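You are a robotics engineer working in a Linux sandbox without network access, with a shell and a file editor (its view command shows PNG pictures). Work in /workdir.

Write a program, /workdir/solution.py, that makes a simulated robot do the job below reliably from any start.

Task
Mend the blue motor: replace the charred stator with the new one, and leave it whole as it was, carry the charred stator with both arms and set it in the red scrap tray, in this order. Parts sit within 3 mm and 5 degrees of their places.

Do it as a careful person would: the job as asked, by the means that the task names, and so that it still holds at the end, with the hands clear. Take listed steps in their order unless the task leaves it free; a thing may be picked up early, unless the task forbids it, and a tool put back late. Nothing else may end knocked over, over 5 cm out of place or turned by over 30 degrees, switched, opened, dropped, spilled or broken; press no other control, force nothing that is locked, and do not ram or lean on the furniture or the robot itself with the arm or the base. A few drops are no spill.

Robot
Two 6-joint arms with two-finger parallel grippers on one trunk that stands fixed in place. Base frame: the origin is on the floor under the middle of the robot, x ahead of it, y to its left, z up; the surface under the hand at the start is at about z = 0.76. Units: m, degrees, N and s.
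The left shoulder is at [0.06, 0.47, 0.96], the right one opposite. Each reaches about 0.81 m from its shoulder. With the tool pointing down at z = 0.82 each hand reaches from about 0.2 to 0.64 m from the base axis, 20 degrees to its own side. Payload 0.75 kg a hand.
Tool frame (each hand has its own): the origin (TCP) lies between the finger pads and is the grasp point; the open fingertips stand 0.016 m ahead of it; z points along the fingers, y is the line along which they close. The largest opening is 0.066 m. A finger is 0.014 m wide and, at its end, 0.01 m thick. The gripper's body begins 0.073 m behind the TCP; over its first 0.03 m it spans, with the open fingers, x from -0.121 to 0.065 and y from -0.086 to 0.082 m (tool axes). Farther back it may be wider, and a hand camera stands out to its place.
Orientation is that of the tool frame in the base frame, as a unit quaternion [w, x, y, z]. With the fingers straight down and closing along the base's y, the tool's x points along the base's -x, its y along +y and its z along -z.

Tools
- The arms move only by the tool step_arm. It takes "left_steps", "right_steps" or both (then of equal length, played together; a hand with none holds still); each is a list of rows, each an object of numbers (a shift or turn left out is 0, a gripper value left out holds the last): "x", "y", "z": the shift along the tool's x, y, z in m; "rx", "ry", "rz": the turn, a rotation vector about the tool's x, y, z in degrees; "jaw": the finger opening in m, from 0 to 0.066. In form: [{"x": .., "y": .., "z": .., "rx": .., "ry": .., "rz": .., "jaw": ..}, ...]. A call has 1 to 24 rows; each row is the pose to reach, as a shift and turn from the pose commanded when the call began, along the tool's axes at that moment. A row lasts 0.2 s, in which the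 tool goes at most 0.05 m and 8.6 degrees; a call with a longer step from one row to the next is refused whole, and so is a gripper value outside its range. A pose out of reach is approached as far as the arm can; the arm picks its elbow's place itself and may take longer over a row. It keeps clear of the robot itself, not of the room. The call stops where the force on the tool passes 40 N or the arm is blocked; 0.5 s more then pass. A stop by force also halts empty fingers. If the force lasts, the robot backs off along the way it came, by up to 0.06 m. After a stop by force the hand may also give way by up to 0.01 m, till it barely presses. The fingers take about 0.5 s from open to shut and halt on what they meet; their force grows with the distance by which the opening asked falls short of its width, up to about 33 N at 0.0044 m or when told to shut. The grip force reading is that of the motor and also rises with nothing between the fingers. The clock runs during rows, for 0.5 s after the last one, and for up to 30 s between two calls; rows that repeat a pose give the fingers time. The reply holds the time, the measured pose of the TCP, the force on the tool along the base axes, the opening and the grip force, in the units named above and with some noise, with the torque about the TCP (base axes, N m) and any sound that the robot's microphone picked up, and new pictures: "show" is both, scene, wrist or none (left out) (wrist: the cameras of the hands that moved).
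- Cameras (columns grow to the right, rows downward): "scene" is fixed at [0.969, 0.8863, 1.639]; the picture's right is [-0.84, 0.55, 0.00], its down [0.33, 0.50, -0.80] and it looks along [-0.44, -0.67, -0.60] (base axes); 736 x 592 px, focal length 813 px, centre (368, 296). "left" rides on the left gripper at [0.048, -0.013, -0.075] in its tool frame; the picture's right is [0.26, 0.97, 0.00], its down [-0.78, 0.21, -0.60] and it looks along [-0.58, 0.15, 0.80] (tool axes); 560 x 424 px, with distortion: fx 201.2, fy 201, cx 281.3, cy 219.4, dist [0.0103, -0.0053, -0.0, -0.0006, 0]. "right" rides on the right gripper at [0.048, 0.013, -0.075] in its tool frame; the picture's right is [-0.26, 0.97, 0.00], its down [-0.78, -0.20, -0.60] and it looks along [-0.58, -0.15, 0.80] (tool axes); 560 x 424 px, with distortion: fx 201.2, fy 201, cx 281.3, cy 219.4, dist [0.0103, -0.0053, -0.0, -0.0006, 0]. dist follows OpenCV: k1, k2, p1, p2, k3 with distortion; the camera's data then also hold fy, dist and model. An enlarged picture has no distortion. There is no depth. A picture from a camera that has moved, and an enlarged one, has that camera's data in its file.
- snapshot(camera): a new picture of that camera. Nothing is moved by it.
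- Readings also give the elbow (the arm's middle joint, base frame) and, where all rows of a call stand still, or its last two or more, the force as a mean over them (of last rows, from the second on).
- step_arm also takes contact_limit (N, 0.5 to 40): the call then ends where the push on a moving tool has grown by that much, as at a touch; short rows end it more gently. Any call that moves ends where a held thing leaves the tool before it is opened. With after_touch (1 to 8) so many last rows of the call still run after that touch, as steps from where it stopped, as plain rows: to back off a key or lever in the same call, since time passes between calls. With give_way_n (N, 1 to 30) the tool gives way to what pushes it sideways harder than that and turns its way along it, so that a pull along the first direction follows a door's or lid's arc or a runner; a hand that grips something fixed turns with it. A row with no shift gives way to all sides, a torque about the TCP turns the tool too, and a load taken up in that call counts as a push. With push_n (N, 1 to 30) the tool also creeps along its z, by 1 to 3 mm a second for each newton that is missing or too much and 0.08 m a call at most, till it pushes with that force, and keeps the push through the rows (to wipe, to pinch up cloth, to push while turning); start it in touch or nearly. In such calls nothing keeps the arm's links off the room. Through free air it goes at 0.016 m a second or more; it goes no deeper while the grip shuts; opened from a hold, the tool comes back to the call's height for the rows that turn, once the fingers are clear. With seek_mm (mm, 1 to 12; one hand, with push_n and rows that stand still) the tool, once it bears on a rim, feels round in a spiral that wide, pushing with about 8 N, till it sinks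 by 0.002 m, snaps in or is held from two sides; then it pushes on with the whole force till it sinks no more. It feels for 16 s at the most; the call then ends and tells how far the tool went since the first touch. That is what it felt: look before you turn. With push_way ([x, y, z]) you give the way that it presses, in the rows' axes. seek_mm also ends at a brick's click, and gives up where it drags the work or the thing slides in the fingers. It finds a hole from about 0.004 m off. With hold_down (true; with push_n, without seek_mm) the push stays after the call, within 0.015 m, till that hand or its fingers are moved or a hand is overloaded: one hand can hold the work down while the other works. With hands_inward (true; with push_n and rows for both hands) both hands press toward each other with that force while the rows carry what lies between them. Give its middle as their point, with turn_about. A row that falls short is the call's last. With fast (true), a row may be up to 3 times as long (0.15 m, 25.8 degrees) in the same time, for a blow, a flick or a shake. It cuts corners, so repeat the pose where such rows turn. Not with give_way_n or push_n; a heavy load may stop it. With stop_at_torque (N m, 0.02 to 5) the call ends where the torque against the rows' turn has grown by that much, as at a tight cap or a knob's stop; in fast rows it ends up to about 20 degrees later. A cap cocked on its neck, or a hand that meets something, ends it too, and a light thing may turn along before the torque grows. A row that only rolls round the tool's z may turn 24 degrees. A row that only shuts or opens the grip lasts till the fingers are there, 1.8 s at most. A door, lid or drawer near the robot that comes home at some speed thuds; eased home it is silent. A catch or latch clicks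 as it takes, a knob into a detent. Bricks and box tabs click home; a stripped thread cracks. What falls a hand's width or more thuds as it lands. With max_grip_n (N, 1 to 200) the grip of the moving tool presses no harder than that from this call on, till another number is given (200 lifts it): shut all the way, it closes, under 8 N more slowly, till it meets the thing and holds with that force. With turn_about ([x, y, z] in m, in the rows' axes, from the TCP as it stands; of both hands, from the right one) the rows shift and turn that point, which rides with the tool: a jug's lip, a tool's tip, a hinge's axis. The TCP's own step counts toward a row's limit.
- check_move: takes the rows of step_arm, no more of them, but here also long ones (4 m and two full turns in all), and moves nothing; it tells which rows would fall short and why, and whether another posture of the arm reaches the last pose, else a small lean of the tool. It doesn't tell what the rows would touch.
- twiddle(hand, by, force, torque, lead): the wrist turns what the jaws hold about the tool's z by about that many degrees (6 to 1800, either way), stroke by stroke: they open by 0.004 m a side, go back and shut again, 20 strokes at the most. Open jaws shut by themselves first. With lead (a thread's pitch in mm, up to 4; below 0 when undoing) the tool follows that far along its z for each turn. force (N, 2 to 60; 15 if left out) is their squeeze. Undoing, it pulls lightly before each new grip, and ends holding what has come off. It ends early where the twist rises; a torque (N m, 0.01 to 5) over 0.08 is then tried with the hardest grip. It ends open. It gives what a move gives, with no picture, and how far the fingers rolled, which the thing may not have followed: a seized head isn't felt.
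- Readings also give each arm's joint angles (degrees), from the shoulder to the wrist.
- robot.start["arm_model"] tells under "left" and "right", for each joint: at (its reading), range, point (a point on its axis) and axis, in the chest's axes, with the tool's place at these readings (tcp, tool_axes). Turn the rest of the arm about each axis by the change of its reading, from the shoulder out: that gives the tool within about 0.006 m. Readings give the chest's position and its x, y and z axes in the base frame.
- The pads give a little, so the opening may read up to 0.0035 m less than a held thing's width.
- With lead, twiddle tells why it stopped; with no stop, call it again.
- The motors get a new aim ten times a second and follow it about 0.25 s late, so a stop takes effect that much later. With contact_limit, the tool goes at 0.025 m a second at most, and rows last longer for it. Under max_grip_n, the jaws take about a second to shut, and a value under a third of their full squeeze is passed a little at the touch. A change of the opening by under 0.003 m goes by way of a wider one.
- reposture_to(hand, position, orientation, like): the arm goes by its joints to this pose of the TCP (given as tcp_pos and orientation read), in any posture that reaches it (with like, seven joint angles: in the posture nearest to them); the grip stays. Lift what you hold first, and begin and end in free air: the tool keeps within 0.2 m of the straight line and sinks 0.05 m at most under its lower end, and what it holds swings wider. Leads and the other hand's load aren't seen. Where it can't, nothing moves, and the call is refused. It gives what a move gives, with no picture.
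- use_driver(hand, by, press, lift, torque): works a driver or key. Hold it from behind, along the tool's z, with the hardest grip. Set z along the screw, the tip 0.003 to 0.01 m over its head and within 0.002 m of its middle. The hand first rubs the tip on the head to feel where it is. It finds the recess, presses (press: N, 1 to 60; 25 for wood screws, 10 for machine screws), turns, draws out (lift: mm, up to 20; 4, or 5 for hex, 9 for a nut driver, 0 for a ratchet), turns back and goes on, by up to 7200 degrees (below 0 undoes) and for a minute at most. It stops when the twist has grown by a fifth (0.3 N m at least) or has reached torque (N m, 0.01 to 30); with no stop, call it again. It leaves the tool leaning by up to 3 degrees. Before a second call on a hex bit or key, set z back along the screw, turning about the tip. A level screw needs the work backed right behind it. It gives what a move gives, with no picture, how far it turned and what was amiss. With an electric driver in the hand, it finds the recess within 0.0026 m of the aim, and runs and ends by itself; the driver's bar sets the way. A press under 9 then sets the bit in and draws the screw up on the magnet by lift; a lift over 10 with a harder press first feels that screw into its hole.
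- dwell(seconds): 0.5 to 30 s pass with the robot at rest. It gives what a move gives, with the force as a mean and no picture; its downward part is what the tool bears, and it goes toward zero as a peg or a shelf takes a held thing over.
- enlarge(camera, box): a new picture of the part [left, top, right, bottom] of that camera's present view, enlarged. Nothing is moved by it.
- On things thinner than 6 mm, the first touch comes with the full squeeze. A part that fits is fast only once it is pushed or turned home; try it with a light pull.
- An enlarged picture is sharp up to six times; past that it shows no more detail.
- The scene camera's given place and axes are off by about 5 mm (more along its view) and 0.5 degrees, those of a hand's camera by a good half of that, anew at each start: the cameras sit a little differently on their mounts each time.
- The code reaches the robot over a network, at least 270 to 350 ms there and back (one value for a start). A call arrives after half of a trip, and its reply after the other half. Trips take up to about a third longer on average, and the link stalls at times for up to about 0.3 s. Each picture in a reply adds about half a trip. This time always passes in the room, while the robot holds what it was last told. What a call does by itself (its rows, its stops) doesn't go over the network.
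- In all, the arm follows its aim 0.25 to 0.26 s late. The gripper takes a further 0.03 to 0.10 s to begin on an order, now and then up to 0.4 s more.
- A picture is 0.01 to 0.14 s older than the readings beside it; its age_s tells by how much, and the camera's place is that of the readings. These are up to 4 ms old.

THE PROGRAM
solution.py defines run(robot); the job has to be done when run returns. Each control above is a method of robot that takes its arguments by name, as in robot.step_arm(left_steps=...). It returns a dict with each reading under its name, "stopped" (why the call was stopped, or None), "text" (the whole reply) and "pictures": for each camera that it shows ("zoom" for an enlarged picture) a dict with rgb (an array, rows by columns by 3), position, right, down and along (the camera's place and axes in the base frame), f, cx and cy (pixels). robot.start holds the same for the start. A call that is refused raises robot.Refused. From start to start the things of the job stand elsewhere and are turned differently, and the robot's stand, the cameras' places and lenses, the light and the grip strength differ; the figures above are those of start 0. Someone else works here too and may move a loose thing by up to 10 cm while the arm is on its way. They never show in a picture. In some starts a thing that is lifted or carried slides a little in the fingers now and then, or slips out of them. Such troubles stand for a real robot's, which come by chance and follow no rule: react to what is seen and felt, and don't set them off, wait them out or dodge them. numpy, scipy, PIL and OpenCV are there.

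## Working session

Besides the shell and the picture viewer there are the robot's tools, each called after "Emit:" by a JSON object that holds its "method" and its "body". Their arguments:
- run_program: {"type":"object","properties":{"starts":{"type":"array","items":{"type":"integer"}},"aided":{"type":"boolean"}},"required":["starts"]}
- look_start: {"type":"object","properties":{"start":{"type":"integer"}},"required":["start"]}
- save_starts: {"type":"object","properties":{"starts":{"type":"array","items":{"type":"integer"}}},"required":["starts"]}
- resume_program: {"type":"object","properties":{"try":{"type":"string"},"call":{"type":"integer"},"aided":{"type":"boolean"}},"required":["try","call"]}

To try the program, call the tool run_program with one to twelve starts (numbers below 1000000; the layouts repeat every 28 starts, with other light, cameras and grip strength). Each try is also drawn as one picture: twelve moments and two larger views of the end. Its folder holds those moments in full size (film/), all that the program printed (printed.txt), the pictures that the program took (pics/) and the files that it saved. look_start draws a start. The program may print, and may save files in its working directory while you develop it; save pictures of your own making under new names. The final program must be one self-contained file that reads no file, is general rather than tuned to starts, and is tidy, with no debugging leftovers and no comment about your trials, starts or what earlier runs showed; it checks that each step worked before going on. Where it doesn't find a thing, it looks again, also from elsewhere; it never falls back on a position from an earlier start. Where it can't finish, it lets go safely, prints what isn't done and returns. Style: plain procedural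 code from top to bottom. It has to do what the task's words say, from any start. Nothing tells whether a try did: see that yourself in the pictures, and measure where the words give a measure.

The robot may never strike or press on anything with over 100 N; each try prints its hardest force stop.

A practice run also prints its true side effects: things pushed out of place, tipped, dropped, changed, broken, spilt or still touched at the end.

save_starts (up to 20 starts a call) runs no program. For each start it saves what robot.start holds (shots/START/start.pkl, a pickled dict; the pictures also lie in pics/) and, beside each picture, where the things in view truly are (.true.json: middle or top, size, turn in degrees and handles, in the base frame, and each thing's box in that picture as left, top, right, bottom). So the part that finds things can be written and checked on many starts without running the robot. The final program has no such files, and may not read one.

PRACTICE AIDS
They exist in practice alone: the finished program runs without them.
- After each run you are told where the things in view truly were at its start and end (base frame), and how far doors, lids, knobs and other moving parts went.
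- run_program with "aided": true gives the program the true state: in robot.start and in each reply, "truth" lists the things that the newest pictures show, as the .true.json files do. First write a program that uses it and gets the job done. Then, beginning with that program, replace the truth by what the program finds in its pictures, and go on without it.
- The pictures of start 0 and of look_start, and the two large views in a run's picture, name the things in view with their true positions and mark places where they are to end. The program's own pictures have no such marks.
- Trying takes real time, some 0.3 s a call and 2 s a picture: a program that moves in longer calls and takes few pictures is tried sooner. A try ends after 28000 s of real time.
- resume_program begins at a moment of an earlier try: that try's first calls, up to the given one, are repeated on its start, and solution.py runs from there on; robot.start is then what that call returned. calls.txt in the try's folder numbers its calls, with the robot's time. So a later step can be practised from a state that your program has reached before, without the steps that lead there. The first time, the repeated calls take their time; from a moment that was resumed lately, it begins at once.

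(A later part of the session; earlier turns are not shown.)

```bash
cd /workdir && cat dev/p1_vision.py; cat dev/dbg.py; cat dev/lg.sh dev/st.sh dev/ls.sh dev/final.sh dev/mk.sh
```

```text
# ---------------------------------------------------------------- geometry
# A pose is a pair (point, rotation matrix). A part's origin is the middle of its foot.

def unit(v):
    return v / (np.linalg.norm(v, axis=-1, keepdims=True) + 1e-12)


def spin(vector):
    return Rotation.from_rotvec(vector).as_matrix()


def about_z(degrees):
    return spin(UP * np.radians(degrees))


def swing(a, b):
    """The smallest rotation that takes the direction a to the direction b."""
    axis = np.cross(a, b)
    return spin(unit(axis) * np.arctan2(np.linalg.norm(axis), a @ b))


def compose(a, b):
    return a[0] + a[1] @ b[0], a[1] @ b[1]


def inverse(a):
    return -a[1].T @ a[0], a[1].T


def angle_between(a, b):
    return np.degrees(np.arccos(np.clip(unit(a) @ unit(b), -1, 1)))


def wrap(degrees, period=360):
    return (degrees + period / 2) % period - period / 2


def heading(v):
    return np.degrees(np.arctan2(v[1], v[0]))


def flat(v):
    return np.array([v[0], v[1], 0.0])


def project(cam, points):
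    d = points - cam["position"]
    depth = np.maximum(d @ cam["along"], 1e-3)
    x, y = d @ cam["right"] / depth, d @ cam["down"] / depth
    if "dist" in cam:
        k1, k2, p1, p2, _ = cam["dist"]
        r2 = np.minimum(x * x + y * y, 4.0)
        gain = 1 + k1 * r2 + k2 * r2 * r2
        x, y = (x * gain + 2 * p1 * x * y + p2 * (r2 + 2 * x * x),
                y * gain + p1 * (r2 + 2 * y * y) + 2 * p2 * x * y)
    return np.stack([cam["cx"] + cam["f"] * x, cam["cy"] + cam.get("fy", cam["f"]) * y], -1)


def sample(image, uv):
    """Bilinear values of an image at pixel places of any shape; zero outside it."""
    points = uv.reshape(-1, 2).astype(np.float32)
    count = len(points)
    padded = np.zeros((-(-max(count, 1) // 1024) * 1024, 2), np.float32)
    padded[:count] = points
    values = cv2.remap(image, padded.reshape(-1, 1024, 2), None, cv2.INTER_LINEAR)
    return values.reshape((-1,) + image.shape[2:])[:count].reshape(uv.shape[:-1] + image.shape[2:])


# ---------------------------------------------------------------- the parts' shapes
# circles: (radius, height, weight); walls: (radius, bottom, top, weight);
# solid: cones (bottom, top, lower radius, upper radius) that hide what lies behind;
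# paint: rings (radius, height, colour, weight) that show that colour (or, weighted below zero, don't).

COVER = dict(
    circles=[(0.098, 0.0058, 1), (0.0846, 0.0137, 0.7), (0.0859, 0.0072, 0.5), (0.0496, 0.0275, 1),
             (0.0216, 0.0429, 2), (0.0218, 0.0328, 1), (0.0097, 0.044, 3)],
    walls=[(0.022, 0.033, 0.043, 1)],
    solid=[(0, 0.0058, 0.098, 0.098), (0.0058, 0.0137, 0.0859, 0.0846), (0.0137, 0.0275, 0.0846, 0.0496),
           (0.0275, 0.0328, 0.0496, 0.0218), (0.0328, 0.0435, 0.0218, 0.0216)],
    paint=[(0.092, 0.006, "blue", 1), (0.075, 0.017, "blue", 1), (0.058, 0.024, "blue", 1),
           (0.036, 0.030, "blue", 1), (0.112, 0.005, "blue", -1)])
SHAFT_IN_COVER = dict(circles=[(0.0073, 0.112, 2), (0.0038, 0.1135, 1)], walls=[(0.0075, 0.046, 0.111, 1.5)],
                      solid=[(0.044, 0.112, 0.0075, 0.0075)], paint=[])
MOTOR = {key: COVER[key] + SHAFT_IN_COVER[key] for key in COVER}
HOUSING = dict(
    circles=[(0.098, 0.0355, 1), (0.082, 0.0363, 0.7), (0.081, 0.0446, 1), (0.0703, 0.0458, 1)],
    walls=[],
    solid=[(0, 0.022, 0.03, 0.086), (0.022, 0.032, 0.086, 0.086), (0.032, 0.036, 0.098, 0.098),
           (0.036, 0.045, 0.082, 0.081)],
    paint=[(0.075, 0.045, "pink", 3), (0.090, 0.036, "pink", -1), (0.062, 0.045, "pink", -1)])
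STATOR = dict(
    circles=[(0.0669, 0.0377, 1), (0.0669, 0.0199, 0.7), (0.0496, 0.0436, 0.4), (0.0174, 0.0689, 1.5),
             (0.0149, 0.0695, 1), (0.0174, 0.0592, 1), (0.0073, 0.1436, 2), (0.0038, 0.145, 1.5)],
    walls=[(0.0075, 0.072, 0.142, 2), (0.0175, 0.06, 0.068, 1), (0.0669, 0.021, 0.037, 1)],
    solid=[(0, 0.02, 0.0175, 0.0175), (0.02, 0.0377, 0.0669, 0.0669), (0.0377, 0.042, 0.064, 0.061),
           (0.059, 0.069, 0.0174, 0.0174), (0.042, 0.1436, 0.0075, 0.0075)],
    paint=[(0.057, 0.042, "copper", 1), (0.041, 0.041, "copper", 2), (0.026, 0.038, "copper", -1),
           (0.08, 0.037, "copper", -1)])
SEATED = dict(  # a stator in the housing
    circles=STATOR["circles"] + [(radius, height - 0.005, weight) for radius, height, weight in HOUSING["circles"]],
    walls=STATOR["walls"], paint=STATOR["paint"] + [(0.075, 0.04, "pink", 2)],
    solid=STATOR["solid"] + [(bottom - 0.005, top - 0.005, *radii) for bottom, top, *radii in HOUSING["solid"]])


def square(half_x, half_y, height, weight, corner=0.0):
    """The four sides of a level rectangle, as lines that stop short of its corners."""
    return [line for side in (-1, 1) for line in (
        ((side * half_x, corner - half_y, height), (side * half_x, half_y - corner, height), weight),
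        ((corner - half_x, side * half_y, height), (half_x - corner, side * half_y, height), weight))]


def frame(half_x, half_y, height):
    """Points along the sides of a level rectangle."""
    return np.concatenate([np.linspace(a, b, 9)[:-1] for a, b, _ in square(half_x, half_y, height, 0, 0.01)])


TRAY = dict(
    circles=[], walls=[], solid=[], paint=[], blocks=[(0.1, 0.095, 0, 0.035)],
    lines=square(0.1, 0.095, 0.035, 1, 0.015) + square(0.0985, 0.0935, 0.002, 1, 0.015),
    patches=[(frame(0.096, 0.091, 0.034), "red", 1), (frame(0.101, 0.096, 0.008), "red", 1),
             (frame(0.05, 0.05, 0.035), "red", 0.5), (frame(0.105, 0.1, 0), "red", -1),
             (frame(0.105, 0.1, 0.037), "red", -1)])
REST = dict(
    circles=[(0.0165, 0.03, 2)], walls=[], solid=[], paint=[], blocks=[(0.05, 0.05, 0, 0.03)],
    lines=square(0.05, 0.05, 0.03, 1) + square(0.05, 0.05, 0.001, 0.5),
    patches=[(frame(0.043, 0.043, 0.03), "wood", 1), (frame(0.028, 0.028, 0.03), "wood", 0.5),
             (frame(0.056, 0.056, 0), "wood", -1), (frame(0.056, 0.056, 0.032), "wood", -1)])


def circle(radius, height, count):
    a = np.linspace(0, 2 * np.pi, count, endpoint=False)
    return (np.stack([radius * np.cos(a), radius * np.sin(a), np.full(count, height)], 1),
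            np.stack([-np.sin(a), np.cos(a), np.zeros(count)], 1))


def hidden_by(shape, pose, points, eye):
    """Which of the points a part hides from the eye."""
    points, eye = (points - pose[0]) @ pose[1], (eye - pose[0]) @ pose[1]
    way = eye - points
    length = np.linalg.norm(way, axis=1, keepdims=True)
    steps = np.minimum(np.arange(0.002, 0.24, 0.002)[None], length)
    ray = points[:, None] + steps[..., None] * (way / length)[:, None]
    r, z = np.hypot(ray[..., 0], ray[..., 1]), ray[..., 2]
    inside = np.zeros(r.shape, bool)
    for z0, z1, r0, r1 in shape["solid"]:
        inside |= (z > z0) & (z < z1 - 0.0007) & (r < r0 + (r1 - r0) * (z - z0) / (z1 - z0) - 0.0007)
    for half_x, half_y, z0, z1 in shape.get("blocks", []):
        inside |= ((abs(ray[..., 0]) < half_x - 0.001) & (abs(ray[..., 1]) < half_y - 0.001)
                   & (z > z0) & (z < z1 - 0.001))
    return inside.any(1)


def visible(view, shape, pose, local, others):
    """Which of a part's points a view shows. The others are shapes, each with its offset and its turn."""
    world = pose[0] + local @ pose[1].T
    eye = view["position"]
    seen = (sample(view["clear"], project(view, world)) > 0.99) & ((world - eye) @ view["along"] > 0.015)
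    for other, (offset, turn) in [(shape, (0, pose[1]))] + list(others):
        seen &= ~hidden_by(other, (pose[0] + offset, turn), world, eye)
    return seen


def outline(view, shape, pose, others=()):
    """Points, tangents and weights of the part's edges that this view shows."""
    eye = (view["position"] - pose[0]) @ pose[1]
    pieces = []
    for radius, height, weight in shape["circles"]:
        pieces.append(circle(radius, height, int(14 + radius * 750)) + (weight,))
    lines = list(shape.get("lines", []))
    for radius, z0, z1, weight in shape["walls"]:
        distance = np.hypot(eye[0], eye[1])
        if distance > radius * 1.5:
            for side in (-1, 1):
                a = np.arctan2(eye[1], eye[0]) + side * np.arccos(radius / distance)
                x, y = radius * np.cos(a), radius * np.sin(a)
                lines.append(((x, y, z0), (x, y, z1), weight))
    for a, b, weight in lines:
        a, b = np.array(a), np.array(b)
        count = int(3 + np.linalg.norm(b - a) / shape.get("pitch", 0.005))
        pieces.append((np.linspace(a, b, count), np.tile(unit(b - a), (count, 1)), weight))
    points, tangents = (np.concatenate([piece[k] for piece in pieces]) for k in (0, 1))
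    weights = np.concatenate([np.full(len(piece[0]), float(piece[2])) for piece in pieces])
    seen = visible(view, shape, pose, points, others)
    return points[seen], tangents[seen], weights[seen]


def paint_points(view, shape, pose, others=()):
    """Points of the part that this view shows, with each one's colour index and weight."""
    rings = [(circle(radius, height, 36)[0], colour, weight) for radius, height, colour, weight in shape["paint"]]
    rings += shape.get("patches", [(np.zeros((0, 3)), "red", 0)])
    points = np.concatenate([ring[0] for ring in rings])
    colours = np.concatenate([np.full(len(ring[0]), ring[1]) for ring in rings])
    weights = np.concatenate([np.full(len(ring[0]), float(ring[2])) for ring in rings])
    seen = visible(view, shape, pose, points + UP * 0.002, others)
    if "blocks" in shape:
        world = placed(pose, points)
        seen &= (weights > 0) | ~hidden_by(shape, pose, world, 2 * world - view["position"])
    return points[seen], colours[seen], weights[seen]


# ---------------------------------------------------------------- pictures
# Colours: (hue in degrees, hue spread, least and greatest saturation).

COLOURS = dict(blue=(213, 16, 0.25, 1.0), pink=(352, 20, 0.11, 0.58), copper=(20, 12, 0.42, 1.0),
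               red=(4, 12, 0.33, 1.0), wood=(33, 9, 0.42, 1.0), lead=(356, 11, 0.45, 1.0))


def prepare(picture):
    """A picture with the maps that the fitting needs."""
    view = dict(picture)
    rgb = picture["rgb"].astype(np.float32) / 255
    view["tone"] = cv2.GaussianBlur(np.sqrt(rgb + 0.01), (0, 0), 0.7)
    dx, dy = cv2.Sobel(view["tone"], -1, 1, 0) / 8, cv2.Sobel(view["tone"], -1, 0, 1) / 8
    xx, yy, xy = (dx * dx).sum(2), (dy * dy).sum(2), (dx * dy).sum(2)
    strength = cv2.GaussianBlur(xx + yy, (0, 0), 1.5) + 0.012 ** 2
    view["edges"] = np.dstack([xx - yy, 2 * xy]) / strength[..., None]
    smooth = cv2.GaussianBlur(rgb, (0, 0), 1.0)
    hue, saturation, value = cv2.split(cv2.cvtColor(smooth, cv2.COLOR_RGB2HSV))
    for colour, (middle, spread, low, high) in COLOURS.items():
        view[colour] = (np.clip(2 - abs(wrap(hue - middle)) / spread * 1.3, 0, 1)
                        * np.clip((saturation - low) / 0.1 + 0.5, 0, 1)
                        * np.clip((high - saturation) / 0.1 + 0.5 + (high == 1), 0, 1)
                        * np.clip(value / 0.1 - 0.5, 0, 1))
    view["clear"] = np.zeros(rgb.shape[:2], np.float32)
    view["clear"][2:-2, 2:-2] = 1
    return view


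def blurred(view, name, blur):
    if (name, blur) not in view:
        view[name, blur] = cv2.GaussianBlur(view[name], (0, 0), blur)
    return view[name, blur]


def nudge(pose, steps):
    """Poses shifted by steps[..., :3] and turned by steps[..., 3:] about the part's middle."""
    turn = spin(steps[..., 3:]) @ pose[1]
    return pose[0] + (pose[1][:, 2] - turn[..., 2]) * 0.04 + steps[..., :3], turn


def placed(poses, local):
    return poses[0][..., None, :] + local @ np.swapaxes(poses[1], -1, -2)


def pixel_slopes(view, pose, steps, points):
    """Where points of a nudged part lie in the picture, and how they move with each further step."""
    uv = project(view, placed(nudge(pose, steps + np.eye(7, 6, -1) * 1e-5), points))
    return uv[0], (uv[1:] - uv[0]) / 1e-5


def edge_normals(view, pose, points, tangents):
    along = project(view, placed(pose, points + tangents * 1e-4)) - project(view, placed(pose, points))
    return unit(along)[:, ::-1] * [1, -1]


def doubt(view, pose, shift, rise, lean, aim, turn=0):
    """Covariance of a part's pose: its own shift, rise (m), lean and turn, and the camera's aim (degrees)."""
    arm = np.cross(pose[0] + UP * 0.04 - view["position"], np.eye(3))
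    camera = np.vstack([arm, np.eye(3)]) * np.radians(aim)
    own = np.r_[shift, shift, rise, np.radians([lean, lean, turn])] + 1e-5
    return camera @ camera.T + np.diag(own ** 2)


def search(view, shape, pose, cover, others, random):
    """The nudge of a guessed pose that suits the picture best, by an annealed random search."""
    prior, parents, reach, rounds = np.linalg.inv(cover), np.zeros((1, 6)), None, 0
    while reach is None or reach > 0.8:
        if rounds % 3 == 0:
            centre = parents[0]
            points, tangents, weights = outline(view, shape, nudge(pose, centre), others)
            spots, colours, tints = paint_points(view, shape, nudge(pose, centre), others)
            if len(points) < 12:
                break
            uv, slopes = pixel_slopes(view, pose, centre, np.vstack([points, spots]))
            n, count = edge_normals(view, nudge(pose, centre), points, tangents), len(points)
            facing = np.stack([n[:, 0] ** 2 - n[:, 1] ** 2, 2 * n[:, 0] * n[:, 1]], 1) * weights[:, None]
            across = (slopes[:, :count] * n).sum(-1)
            metric = across * weights @ across.T / weights.sum()
            reach = reach or 2 * np.sqrt(np.trace(metric @ cover)) + 1
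        spread = np.linalg.cholesky(np.linalg.inv(prior * (1 + 0.3 * rounds) + metric / reach ** 2))
        size = 1500 if rounds < 3 else 500
        steps = parents[random.integers(len(parents), size=size)] + random.standard_normal((size, 6)) @ spread.T
        steps[:len(parents)] = parents
        moved = (uv.ravel() + (steps - centre) @ slopes.reshape(6, -1)).reshape(size, -1, 2)
        blur = int(np.clip(2 ** np.round(np.log2(reach * 0.35)), 1, 8))
        score = (sample(blurred(view, "edges", blur), moved[:, :count]).reshape(size, -1) @ facing.ravel()
                 * blur ** 0.7 / max(weights.sum(), 30))
        for colour in set(colours):
            pick = np.flatnonzero(colours == colour)
            score += (sample(blurred(view, colour, blur), moved[:, count + pick]) @ tints[pick]
                      / max(tints[tints > 0].sum(), 20))
        score -= 0.004 * (steps @ prior * steps).sum(1)
        parents = steps[np.argsort(-score)[:16]]
        reach, rounds = reach * 0.72, rounds + 1
    return parents[0]


def edge_offsets(view, uv, normals, reach):
    """How far along its normal each point's edge lies, in pixels, and how clear it is."""
    t = np.arange(-reach - 1.0, reach + 1.01, 0.5)
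    line = uv[:, None] + t[None, :, None] * normals[:, None]
    side = normals[:, None, ::-1] * [1, -1]
    tone = sum(sample(view["tone"], line + k * side) for k in (-1.5, 0, 1.5)) / 3
    slope = np.linalg.norm(tone[:, 2:] - tone[:, :-2], axis=-1)
    before, at, after = slope[:, :-2], slope[:, 1:-1], slope[:, 2:]
    t = t[2:-2]
    merit = np.where((at >= before) & (at > after), np.sqrt(at) * np.exp(-(t / reach) ** 2), 0)
    rows, k = np.arange(len(uv)), merit.argmax(1)
    before, at, after = before[rows, k], at[rows, k], after[rows, k]
    offset = t[k] + 0.25 * np.clip((after - before) / (2 * at - before - after + 1e-9), -1, 1)
    return offset, np.where(merit[rows, k] > 0, np.clip(at / 0.02 - 0.3, 0, 1), 0)


def polish(view, shape, guess, cover, others, total):
    """Draws a nudged pose onto the picture's edges; tells it and its merit: how well edges and paint bear it out."""
    pose, prior, share = nudge(guess, total), np.linalg.inv(cover), 0.0
    scale = np.clip(view["f"] / np.linalg.norm(pose[0] + UP * 0.04 - view["position"]) / 1800, 1, 2)
    points, tangents, weights = outline(view, shape, pose, others)
    if len(points) < 12:
        return pose, 0.0
    for reach in (3, 3, 2, 2):
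        uv, slopes = pixel_slopes(view, guess, total, points)
        normals = edge_normals(view, pose, points, tangents)
        offset, clear = edge_offsets(view, uv, normals, np.round(reach * scale))
        across, step = (slopes * normals).sum(-1), np.zeros(6)
        for _ in range(4):
            miss = (offset - step @ across) / scale
            w = weights * clear / (1 + (miss / (0.3 * reach)) ** 2) / (3 * scale) ** 2
            step = np.linalg.solve(across * w @ across.T + prior, across * w @ offset - prior @ total)
        total = total + step
        pose = nudge(guess, total)
        share = (weights * clear) @ (abs(miss) < 1.0) / max(weights.sum(), 40)
    spots, colours, tints = paint_points(view, shape, pose, others)
    uv = project(view, placed(pose, spots))
    paint = sum(sample(view[colour], uv[colours == colour]) @ tints[colours == colour] for colour in set(colours))
    return pose, share + 0.4 * min(paint / max(tints[tints > 0].sum(), 20), share)


def fit(view, shape, guess, cover, others=()):
    """A part's pose in a picture and its merit; the best of three searches where the first is doubtful."""
    fits, random = [], np.random.default_rng(0)
    while not fits or len(fits) < 3 and 0.35 < max(merit for _, merit in fits) < 1:
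        fits.append(polish(view, shape, guess, cover, others, search(view, shape, guess, cover, others, random)))
    show(view, [(shape, max(fits, key=lambda found: found[1])[0])], shape_name(shape), *[m for _, m in fits])  #D
    return max(fits, key=lambda found: found[1])


def round_about(view, image, pose, radius, height):
    """An image's values on a ring of a part, for every half degree."""
    return sample(image, project(view, placed(pose, circle(radius, height, 720)[0])))


def ring_blur(values, degrees):
    return gaussian_filter1d(values, 2 * degrees, mode="wrap")


def turn_by_holes(view, shape, pose, others=()):
    """How far a cover or the housing is turned from a pose, by the three holes in its flange, and how clearly."""
    height, tone, dark = 0.036 if shape is HOUSING else 0.005, np.log(view["tone"].mean(-1)), []
    for radius in (0.09, 0.091, 0.092):
        on, outside = (ring_blur(round_about(view, tone, pose, r, height), 0.5) for r in (radius, radius + 0.004))
        dark.append(np.minimum.reduce([np.roll(on, 6), np.roll(on, -6), outside + 0.05]) - on)
    seen = visible(view, shape, pose, circle(0.091, height + 0.001, 720)[0], others)
    score = ring_blur((np.clip(np.max(dark, 0), 0, None) * seen).reshape(3, -1).sum(0), 0.5)
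    rival = np.roll(score, -score.argmax())[12:-12].max()
    return wrap(score.argmax() / 2 - 90, 120), score.max() / (rival + 0.01)


def turn_by_leads(view, pose, others=()):
    """How far a stator is turned from a pose, by its fourteen coils and its two red leads, and how clearly."""
    copper = round_about(view, view["copper"], pose, 0.058, 0.043)
    seen = visible(view, STATOR, pose, circle(0.058, 0.044, 720)[0], others)
    wave = (copper - copper.mean()) * seen @ np.exp(14j * np.radians(np.arange(720) / 2))
    turns, score = (np.angle(-wave, deg=True) + 360 * np.arange(14)) / 14, np.zeros(14)
    for radius, height, spread in ((0.03, 0.046, 16), (0.035, 0.047, 15), (0.04, 0.047, 14.5), (0.044, 0.046, 14)):
        seen = minimum_filter1d(visible(view, STATOR, pose, circle(radius, height, 720)[0], others), 21, mode="wrap")
        red = np.clip(ring_blur(round_about(view, view["lead"], pose, radius, height), 3) * 4, 0, 1)
        for side in (-1, 1):
            score += (red - 0.5 * seen)[np.round(2 * (turns + side * spread)).astype(int) % 720]
    return wrap(turns[score.argmax()]), np.diff(np.sort(score))[-1]


def likely_places(view, shape, height):
    """The places on the bench where a part's colours show best, the best first."""
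    feet = np.stack(np.meshgrid(np.arange(0.32, 0.74, 0.006), np.arange(-0.6, 0.5, 0.006), height), -1).reshape(-1, 3)
    whole = dict(view, clear=np.ones_like(view["clear"]))
    middle = view["position"] + view["along"] * (height - view["position"][2]) / view["along"][2]
    spots, colours, tints = paint_points(whole, shape, (middle, about_z(90)))
    uv = project(view, feet[:, None] + spots @ about_z(90).T)
    score = sum(sample(view[colour], uv[:, colours == colour]) @ tints[colours == colour] for colour in set(colours))
    places = []
    while len(places) < 3 and score.max() > 0.12 * tints[tints > 0].sum():
        places.append(feet[score.argmax()])
        score[np.linalg.norm(feet - places[-1], axis=1) < 0.08] = 0
    return places


def bench_edge(view):
    """The x of the bench's near edge: the line across the picture with dark floor on one side of it."""
    x, y = np.meshgrid(np.arange(0.28, 0.56, 0.002), np.arange(-0.5, 0.35, 0.01), indexing="ij")
    best = (0, None)
    for slope in np.arange(-0.04, 0.041, 0.005):
        uv = project(view, np.stack([x + slope * y, y, np.full(x.shape, BENCH)], -1))
        tone, seen = sample(view["tone"], uv).min(-1), sample(view["clear"], uv) > 0.99
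        step = (np.clip(tone[4:] - tone[:-4], 0, 0.3) * seen[4:] * seen[:-4]).sum(1)
        step = np.convolve(step, [1, 2, 1], "same")
        best = max(best, (step.max(), x[step.argmax() + 2, 0]))
    return best[1]
# ---- development only
np.set_printoptions(precision=4,suppress=True,linewidth=200)
TRUTH={};COUNT=[0]
TOP,BOT,CH,NEW,REST_,TRAY_='blue fan top cover','blue fan bottom cover','charred stator','new stator','stator rest','red scrap tray'
NAMES={'motor':TOP,'cover':TOP,'housing':BOT,'charred stator':CH,'new stator':NEW,'rest':REST_,'tray':TRAY_}
import builtins,pickle,base64
def print(*a):
    with open('log.txt','a') as f: builtins.print(*a,file=f)
def log_reply(r):
    for t in r.get('truth') or []: TRUTH[t['name']]=t
    if r.get('stopped'): print('   STOP',r['time'],r['stopped'][:200])
    for l in r.get('text','').split('\n'):
        if l and not re.match(r'(time|left_|right_|chest|left joints|right joints|picture|truth|stops so|stopped in)',l): r.get('time') and print('   TEXT',r['time'],l[:200])
def tfoot(n):
    t=TRUTH[n];return np.array([t['centre'][0],t['centre'][1],t['centre'][2]-t['size'][2]/2])
def tline(*names):
    return ' | '.join(f"{n.replace('blue fan ','').replace('stator rest','rest')[:4]} {tfoot(n)} y{TRUTH[n].get('yaw'):.0f} t{TRUTH[n].get('tilt')}" for n in names if n in TRUTH)
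def tr(*names): print('     T',tline(*names))
def force(h): return np.array(now[h+'_wrist_force'])
def rep(h,tag='',*more):
    p,R=true_tool(h)
    print(f"{tag} {h[0]} t={now['time']} p={p} a={wrist_angles(h,(p,R)).round().astype(int)} F={force(h).round().astype(int)} o={opening(h)} lag={((aim[h][0]-p)*1000).round().astype(int)} w={now[h+'_joint angles'][5]:.0f}",*more)
def log_glide(load):
    print(f"  g {CALLS[0]} {carried(load)}",*[f"{h[0]} F{force(h).round().astype(int)} lag{((aim[h][0]-tool(h)[0])*1000).round().astype(int)} o{opening(h)*1000:.1f}" for h in load['hands']],'T',tline(NAMES[load['name']],BOT))
def log_found(name,pose):
    print('   FOUND',name,pose[0],f'y{yaw_of(pose):.1f} t{lean_of(pose):.1f}','T',tline(NAMES[name]))
def shape_name(shape): return next((k for k,v in dict(motor=MOTOR,cover=COVER,housing=HOUSING,stator=STATOR,seated=SEATED,rest=REST,tray=TRAY).items() if v is shape),'fingers')
def show(view,items,tag='',*info):
    if tag=='fingers': return
    tag=('hand ' if 'dist' in view else 'scene ')+tag
    COUNT[0]+=1;scale=1.15 if view['rgb'].shape[1]<600 else 0.88
    im=cv2.resize(view['rgb'][...,::-1],None,fx=scale,fy=scale,interpolation=cv2.INTER_CUBIC)
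    for k,(shape,pose) in enumerate(items):
        pts=outline(view,shape,pose)[0]
        for u in (project(view,placed(pose,pts))+0.5)*scale-0.5: cv2.circle(im,tuple(int(round(x*8)) for x in u),8,[(0,255,0),(0,255,255),(255,0,255),(255,255,0)][k%4],-1,cv2.LINE_AA,3)
    txt=f"{COUNT[0]} c{CALLS[0]} {tag} "+' '.join(f'{x:.2f}' for x in info)
    cv2.putText(im,txt,(3,im.shape[0]-8),0,0.55,(0,0,0),3);cv2.putText(im,txt,(3,im.shape[0]-8),0,0.55,(0,255,255),1)
    cv2.imwrite(f'v{COUNT[0]:03d}.jpg',im,[1,88])
    print('   V',txt,*[f'{p[0]} lean {np.degrees(p[1][:2,2]).round(1)}' for s,p in items])
RESUME=None;CALLS=[0]
class Proxy:
    def __init__(s,robot,n=0): s.robot=robot;s.n=n;s.start=robot.start;s.Refused=robot.Refused
    def __getattr__(s,name):
        def f(**kw):
            blob=pickle.dumps(dict(places=places,homes=homes,aim=aim,mount=mount,slant=slant,world={k:v for k,v in world.items() if k!='view'},TRUTH=TRUTH,COUNT=COUNT[0]))
            with open('states.pkl','ab') as o: pickle.dump((s.n,blob),o)
            s.n+=1;CALLS[0]=s.n
            return getattr(s.robot,name)(**kw)
        return f
def mark(tag): print(f'== {tag} call {CALLS[0]} t={now["time"]}',tline(TOP,BOT,CH,NEW,REST_,TRAY_))
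def resume(robot):
    n,blob=RESUME;st=pickle.loads(base64.b64decode(blob))
    aim.update(st['aim']);mount.update(st['mount']);slant.update(st['slant']);TRUTH.update(st['TRUTH']);COUNT[0]=st['COUNT'];world.update(dict(heard='',round=0),**st['world']);places.update(st.get('places',{}));homes.update(st.get('homes',{}));CALLS[0]=n;note(robot.start)
    return Proxy(robot,n)
def begin(robot): return Proxy(robot)
def job_from(robot,name):
    robot=resume(robot);names=[s.__name__ for s,_ in JOB]
    for step,_ in JOB[names.index(name):]:
        if not see_through(robot,step): print('FAILED');return
    mark('end')
#!/bin/bash
# lg.sh RUN FROM [TO] [WIDTH]: a trimmed piece of a log
sed -n "/$2/,${3:-\$}p" /workdir/runs/$1/log.txt | sed -E 's/^(== [a-z_ ]+call [0-9]+ t=[0-9.]+).*/\1/; s/ +/ /g; s/\[ /[/g; s/ \]/]/g; s/([\[ -])0\./\1./g' | cut -c1-${4:-200}
#!/bin/bash
# st.sh RUN...: steps and troubles in one paragraph
for r in "$@"; do echo "## $r"; grep -E "^==|STOP|TEXT|FAIL|Error|Trouble|Not done|left over|aren" /workdir/runs/$r/log.txt | grep -vE "^== (gripped|over|pop|cover)" | sed -E 's/^== ([a-z_]+) call ([0-9]+).*/\1@\2/; s/ +/ /g; s/TEXT [0-9.]+ //; s/(left over -?[0-9]\.[0-9]{3})[0-9e-]*/\1/' | cut -c1-150 | tr '\n' ';' ; echo; done
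#!/bin/bash
# ls.sh RUN: the short story of a run
sed -E 's/^(== [a-z_ ]+call [0-9]+ t=[0-9.]+).*/\1/; s/ +/ /g; s/\[ /[/g; s/ \]/]/g; s/([\[ -])0\./\1./g' /workdir/runs/$1/log.txt | grep -E "^==|FOUND|STOP|TEXT|FAIL|Error|twist|left over|hub \[|Trouble|Not done" | cut -c1-${2:-150}
#!/bin/bash
# clean build: no debug lines
cd /workdir/dev; python3 - <<'P'
import glob,re
parts=[''.join(l for l in open(f) if not l.rstrip().endswith('#D')).strip('\n') for f in sorted(glob.glob('p[0-9]_*.py'))]
open('../solution.py','w').write('\n\n\n'.join(parts)+'\n')
P
python3 -m py_compile ../solution.py; python3 -m pyflakes ../solution.py 2>/dev/null; wc -l ../solution.py
#!/bin/bash
cd /workdir/dev; cat p[0-9]_*.py dbg.py "$@" > ../solution.py; python3 -m py_compile ../solution.py
```

```bash
cd /workdir && dev/lg.sh 042_start71 "== make_way" "/== fetch_tray/" 190 | grep -v "^ g " | head -90
```

```text
== make_way call 324 t=547.4
 V 65 c325 scene stator 1.13 [.4605 .1056 .7606] lean [. -.1]
 FOUND charred stator [.46 .1052 .76] y-98.0 t0.1 T char [.464 .109 .7595] y-76 t0
 V 66 c329 hand stator 1.14 [.4575 .1026 .7613] lean [.2 .]
 V 67 c330 hand stator .96 .96 .95 [.4566 .1144 .7617] lean [.4 -.9]
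 V 68 c332 hand stator 1.10 [.4582 .1027 .7616] lean [-. .]
 V 69 c333 hand stator .86 .88 .87 [.4589 .1115 .7613] lean [-.4 .1]
 V 70 c335 hand stator .93 .93 .91 [.4589 .1033 .7623] lean [-.1 -.1]
 V 71 c336 hand stator .83 .91 .90 [.4601 .112 .7612] lean [-.3 -.1]
at shaft l t=569.2 p=[.4604 .1008 .8969] a=[-43 1 1] F=[-6 5 1] o=0.0401 lag=[5 -4 11] w=9 [.4597 .102 .8977]
at shaft r t=569.2 p=[.4585 .1129 .8507] a=[-76 -1 0] F=[-5 -8 4] o=0.0405 lag=[3 3 11] w=-27 [.4598 .1122 .85]
== gripped call 338 t=570.5
== make_way call 353 t=603.4
 V 72 c358 scene stator .41 .42 .41 [.4399 -.0379 .7752] lean [. -.]
 V 73 c358 scene stator .99 .99 .99 [.4675 -.0375 .7653] lean [-18.5 -7.]
 FOUND charred stator [.4633 -.0415 .76] y-96.5 t20.2 T char [.447 -.044 .7605] y-59 t20
 V 74 c362 hand stator 1.10 [.4623 -.0435 .7658] lean [-18.7 -6.5]
 V 75 c363 hand stator .86 .82 .86 [.4611 -.0302 .7666] lean [-17.8 -8.3]
 V 76 c365 hand stator 1.04 [.4626 -.0415 .7655] lean [-18.4 -7.]
 V 77 c366 hand stator .93 .91 .92 [.4652 -.0345 .7665] lean [-18.4 -6.5]
 V 78 c368 hand stator .98 .97 .97 [.4627 -.0415 .7661] lean [-18.6 -7.3]
 V 79 c369 hand stator .93 .93 .83 [.4657 -.0344 .7672] lean [-18.8 -6.2]
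at shaft l t=635.0 p=[.4209 -.0597 .8916] a=[-50 1 1] F=[-4 7 2] o=0.0395 lag=[5 -5 13] w=8 [.4199 -.0598 .8933]
at shaft r t=635.0 p=[.4376 -.0428 .8501] a=[-76 -1 0] F=[-4 -4 4] o=0.0402 lag=[3 3 7] w=-50 [.4373 -.0433 .8509]
Trouble: the fingers missed the shaft
== make_way call 375 t=642.3
 V 80 c380 scene stator .35 .35 .36 [.4416 -.0454 .767] lean [. -.]
 V 81 c380 scene stator 1.01 [.4659 -.0379 .7645] lean [-18.1 -6.9]
 FOUND charred stator [.4623 -.0412 .76] y-95.1 t19.8 T char [.447 -.044 .7605] y-59 t20
 V 82 c384 hand stator 1.06 [.4689 -.0446 .7714] lean [-20.4 -6.3]
 V 83 c385 hand stator .87 .85 .88 [.4684 -.0284 .7713] lean [-18.8 -8.2]
 V 84 c387 hand stator 1.03 [.4618 -.0421 .7659] lean [-18.2 -6.8]
 V 85 c388 hand stator .88 .86 .88 [.4654 -.0333 .7677] lean [-18.1 -7.]
 V 86 c390 hand stator 1.01 [.4629 -.041 .7662] lean [-18.4 -7.4]
 V 87 c391 hand stator .95 .95 .95 [.4653 -.0341 .7676] lean [-18.5 -6.4]
at shaft l t=673.1 p=[.4206 -.0595 .8927] a=[-50 1 1] F=[-5 8 2] o=0.0396 lag=[4 -5 13] w=8 [.4204 -.0594 .8934]
at shaft r t=673.1 p=[.4374 -.0431 .8504] a=[-76 0 1] F=[-4 -4 4] o=0.0396 lag=[4 5 8] w=-49 [.4373 -.0434 .8513]
Trouble: the fingers missed the shaft
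== make_way call 397 t=680.7
 V 88 c402 scene stator .40 .41 .40 [.441 -.0442 .7663] lean [. -.]
 V 89 c402 scene stator 1.03 [.4652 -.037 .7645] lean [-17.9 -6.8]
 FOUND charred stator [.4616 -.0404 .76] y-93.8 t19.5 T char [.446 -.043 .7605] y-59 t19
 V 90 c406 hand stator 1.06 [.4684 -.0431 .771] lean [-20.2 -6.2]
 V 91 c407 hand stator .93 .94 .93 [.4653 -.0293 .7707] lean [-18.1 -8.]
 V 92 c409 hand stator 1.04 [.4609 -.0415 .7658] lean [-17.9 -6.6]
 V 93 c410 hand stator .88 .89 .90 [.4649 -.0327 .768] lean [-18. -6.7]
 V 94 c412 hand stator .99 1.00 .99 [.4617 -.0405 .766] lean [-18.2 -7.2]
 V 95 c413 hand stator .94 .95 .95 [.465 -.0324 .7679] lean [-18.6 -6.5]
at shaft l t=711.1 p=[.4196 -.0587 .8927] a=[-50 1 1] F=[-5 6 1] o=0.0402 lag=[5 -4 13] w=8 [.4198 -.0586 .8936]
at shaft r t=711.1 p=[.4383 -.043 .8515] a=[-76 0 0] F=[-3 -4 4] o=0.0404 lag=[2 5 7] w=-49 [.437 -.0419 .8515]
Trouble: the fingers missed the shaft
== make_way call 419 t=718.4
 V 96 c424 scene stator .41 .41 .40 [.4396 -.0443 .7676] lean [-. .]
 V 97 c424 scene stator 1.00 [.4646 -.0378 .7646] lean [-17.3 -7.5]
 FOUND charred stator [.461 -.0412 .76] y-92.5 t19.2 T char [.446 -.045 .7605] y-56 t19
 V 98 c428 hand stator 1.06 [.4673 -.0443 .7712] lean [-19.6 -6.8]
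 V 99 c429 hand stator .92 .92 .95 [.4642 -.0307 .7727] lean [-18.2 -9.1]
 V 100 c431 hand stator 1.00 [.4605 -.0423 .766] lean [-17.4 -7.3]
 V 101 c432 hand stator .92 .91 .88 [.4631 -.0342 .7669] lean [-17.1 -7.4]
 V 102 c434 hand stator .96 .97 .96 [.4608 -.0411 .7658] lean [-17.3 -7.9]
 V 103 c435 hand stator .90 .90 .91 [.4637 -.0339 .7673] lean [-17.7 -7.]
at shaft l t=746.4 p=[.4208 -.0608 .8933] a=[-50 1 1] F=[-5 8 1] o=0.0399 lag=[6 -4 13] w=8 [.4211 -.0607 .8938]
at shaft r t=746.4 p=[.4379 -.0442 .8496] a=[-76 0 0] F=[-4 -5 4] o=0.0402 lag=[3 3 8] w=-49 [.4371 -.0441 .8513]
Trouble: the fingers missed the shaft
== make_way call 441 t=753.6
 V 104 c446 scene stator .39 .40 .39 [.4391 -.0431 .7662] lean [-. .]
 V 105 c446 scene stator 1.02 [.4644 -.0374 .7646] lean [-17.2 -6.6]
 FOUND charred stator [.4608 -.0408 .76] y-91.4 t18.7 T char [.446 -.043 .7605] y-56 t19
 V 106 c450 hand stator 1.16 [.4679 -.0443 .7716] lean [-19.5 -6.]
 V 107 c451 hand stator .84 .85 .83 [.4682 -.0278 .7713] lean [-18.2 -7.9]
 V 108 c453 hand stator 1.03 [.4606 -.0418 .7656] lean [-17.2 -6.4]
 V 109 c454 hand stator .87 .88 .88 [.4633 -.0333 .7668] lean [-17.1 -6.5]
 V 110 c456 hand stator .99 .98 1.00 [.4606 -.0411 .7658] lean [-17.4 -7.]
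 V 111 c457 hand stator .95 .93 .95 [.463 -.0335 .7671] lean [-17.3 -6.2]
at shaft l t=781.4 p=[.4195 -.0582 .8926] a=[-50 1 1] F=[-5 7 3] o=0.0401 lag=[6 -5 12] w=7 [.4205 -.0585 .894]
at shaft r t=781.4 p=[.4371 -.0425 .8498] a=[-76 0 0] F=[-4 -4 3] o=0.0401 lag=[3 4 8] w=-49 [.437 -.0425 .8515]
Trouble: the fingers missed the shaft
== make_way call 463 t=788.7
 V 112 c468 scene stator .35 [.4396 -.0405 .7662] lean [-. -.]
 V 113 c468 scene stator 1.01 [.4631 -.035 .7644] lean [-17. -5.9]
 FOUND charred stator [.4597 -.0382 .76] y-90.4 t18.3 T char [.445 -.04 .7605] y-56 t18
 V 114 c472 hand stator 1.12 [.4659 -.0414 .7703] lean [-19.2 -5.3]
 V 115 c473 hand stator .92 .92 .91 [.4635 -.0277 .7707] lean [-17.3 -7.]
 V 116 c475 hand stator 1.02 [.46 -.0392 .7659] lean [-17.1 -5.6]
 V 117 c476 hand stator .89 .89 .89 [.4626 -.0306 .7677] lean [-16.8 -5.8]
 V 118 c478 hand stator 1.01 [.4594 -.0383 .7659] lean [-17. -6.3]
 V 119 c479 hand stator .94 .84 .94 [.4629 -.0308 .7678] lean [-17.6 -5.6]
at shaft l t=819.9 p=[.4203 -.0548 .8922] a=[-50 1 1] F=[-2 5 0] o=0.0403 lag=[2 -4 16] w=8 [.4202 -.0541 .8946]
at shaft r t=819.9 p=[.4361 -.0368 .8525] a=[-76 0 0] F=[-2 -2 4] o=0.0399 lag=[3 2 8] w=-48 [.4363 -.0388 .852]
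Trouble: the fingers missed the shaft
```

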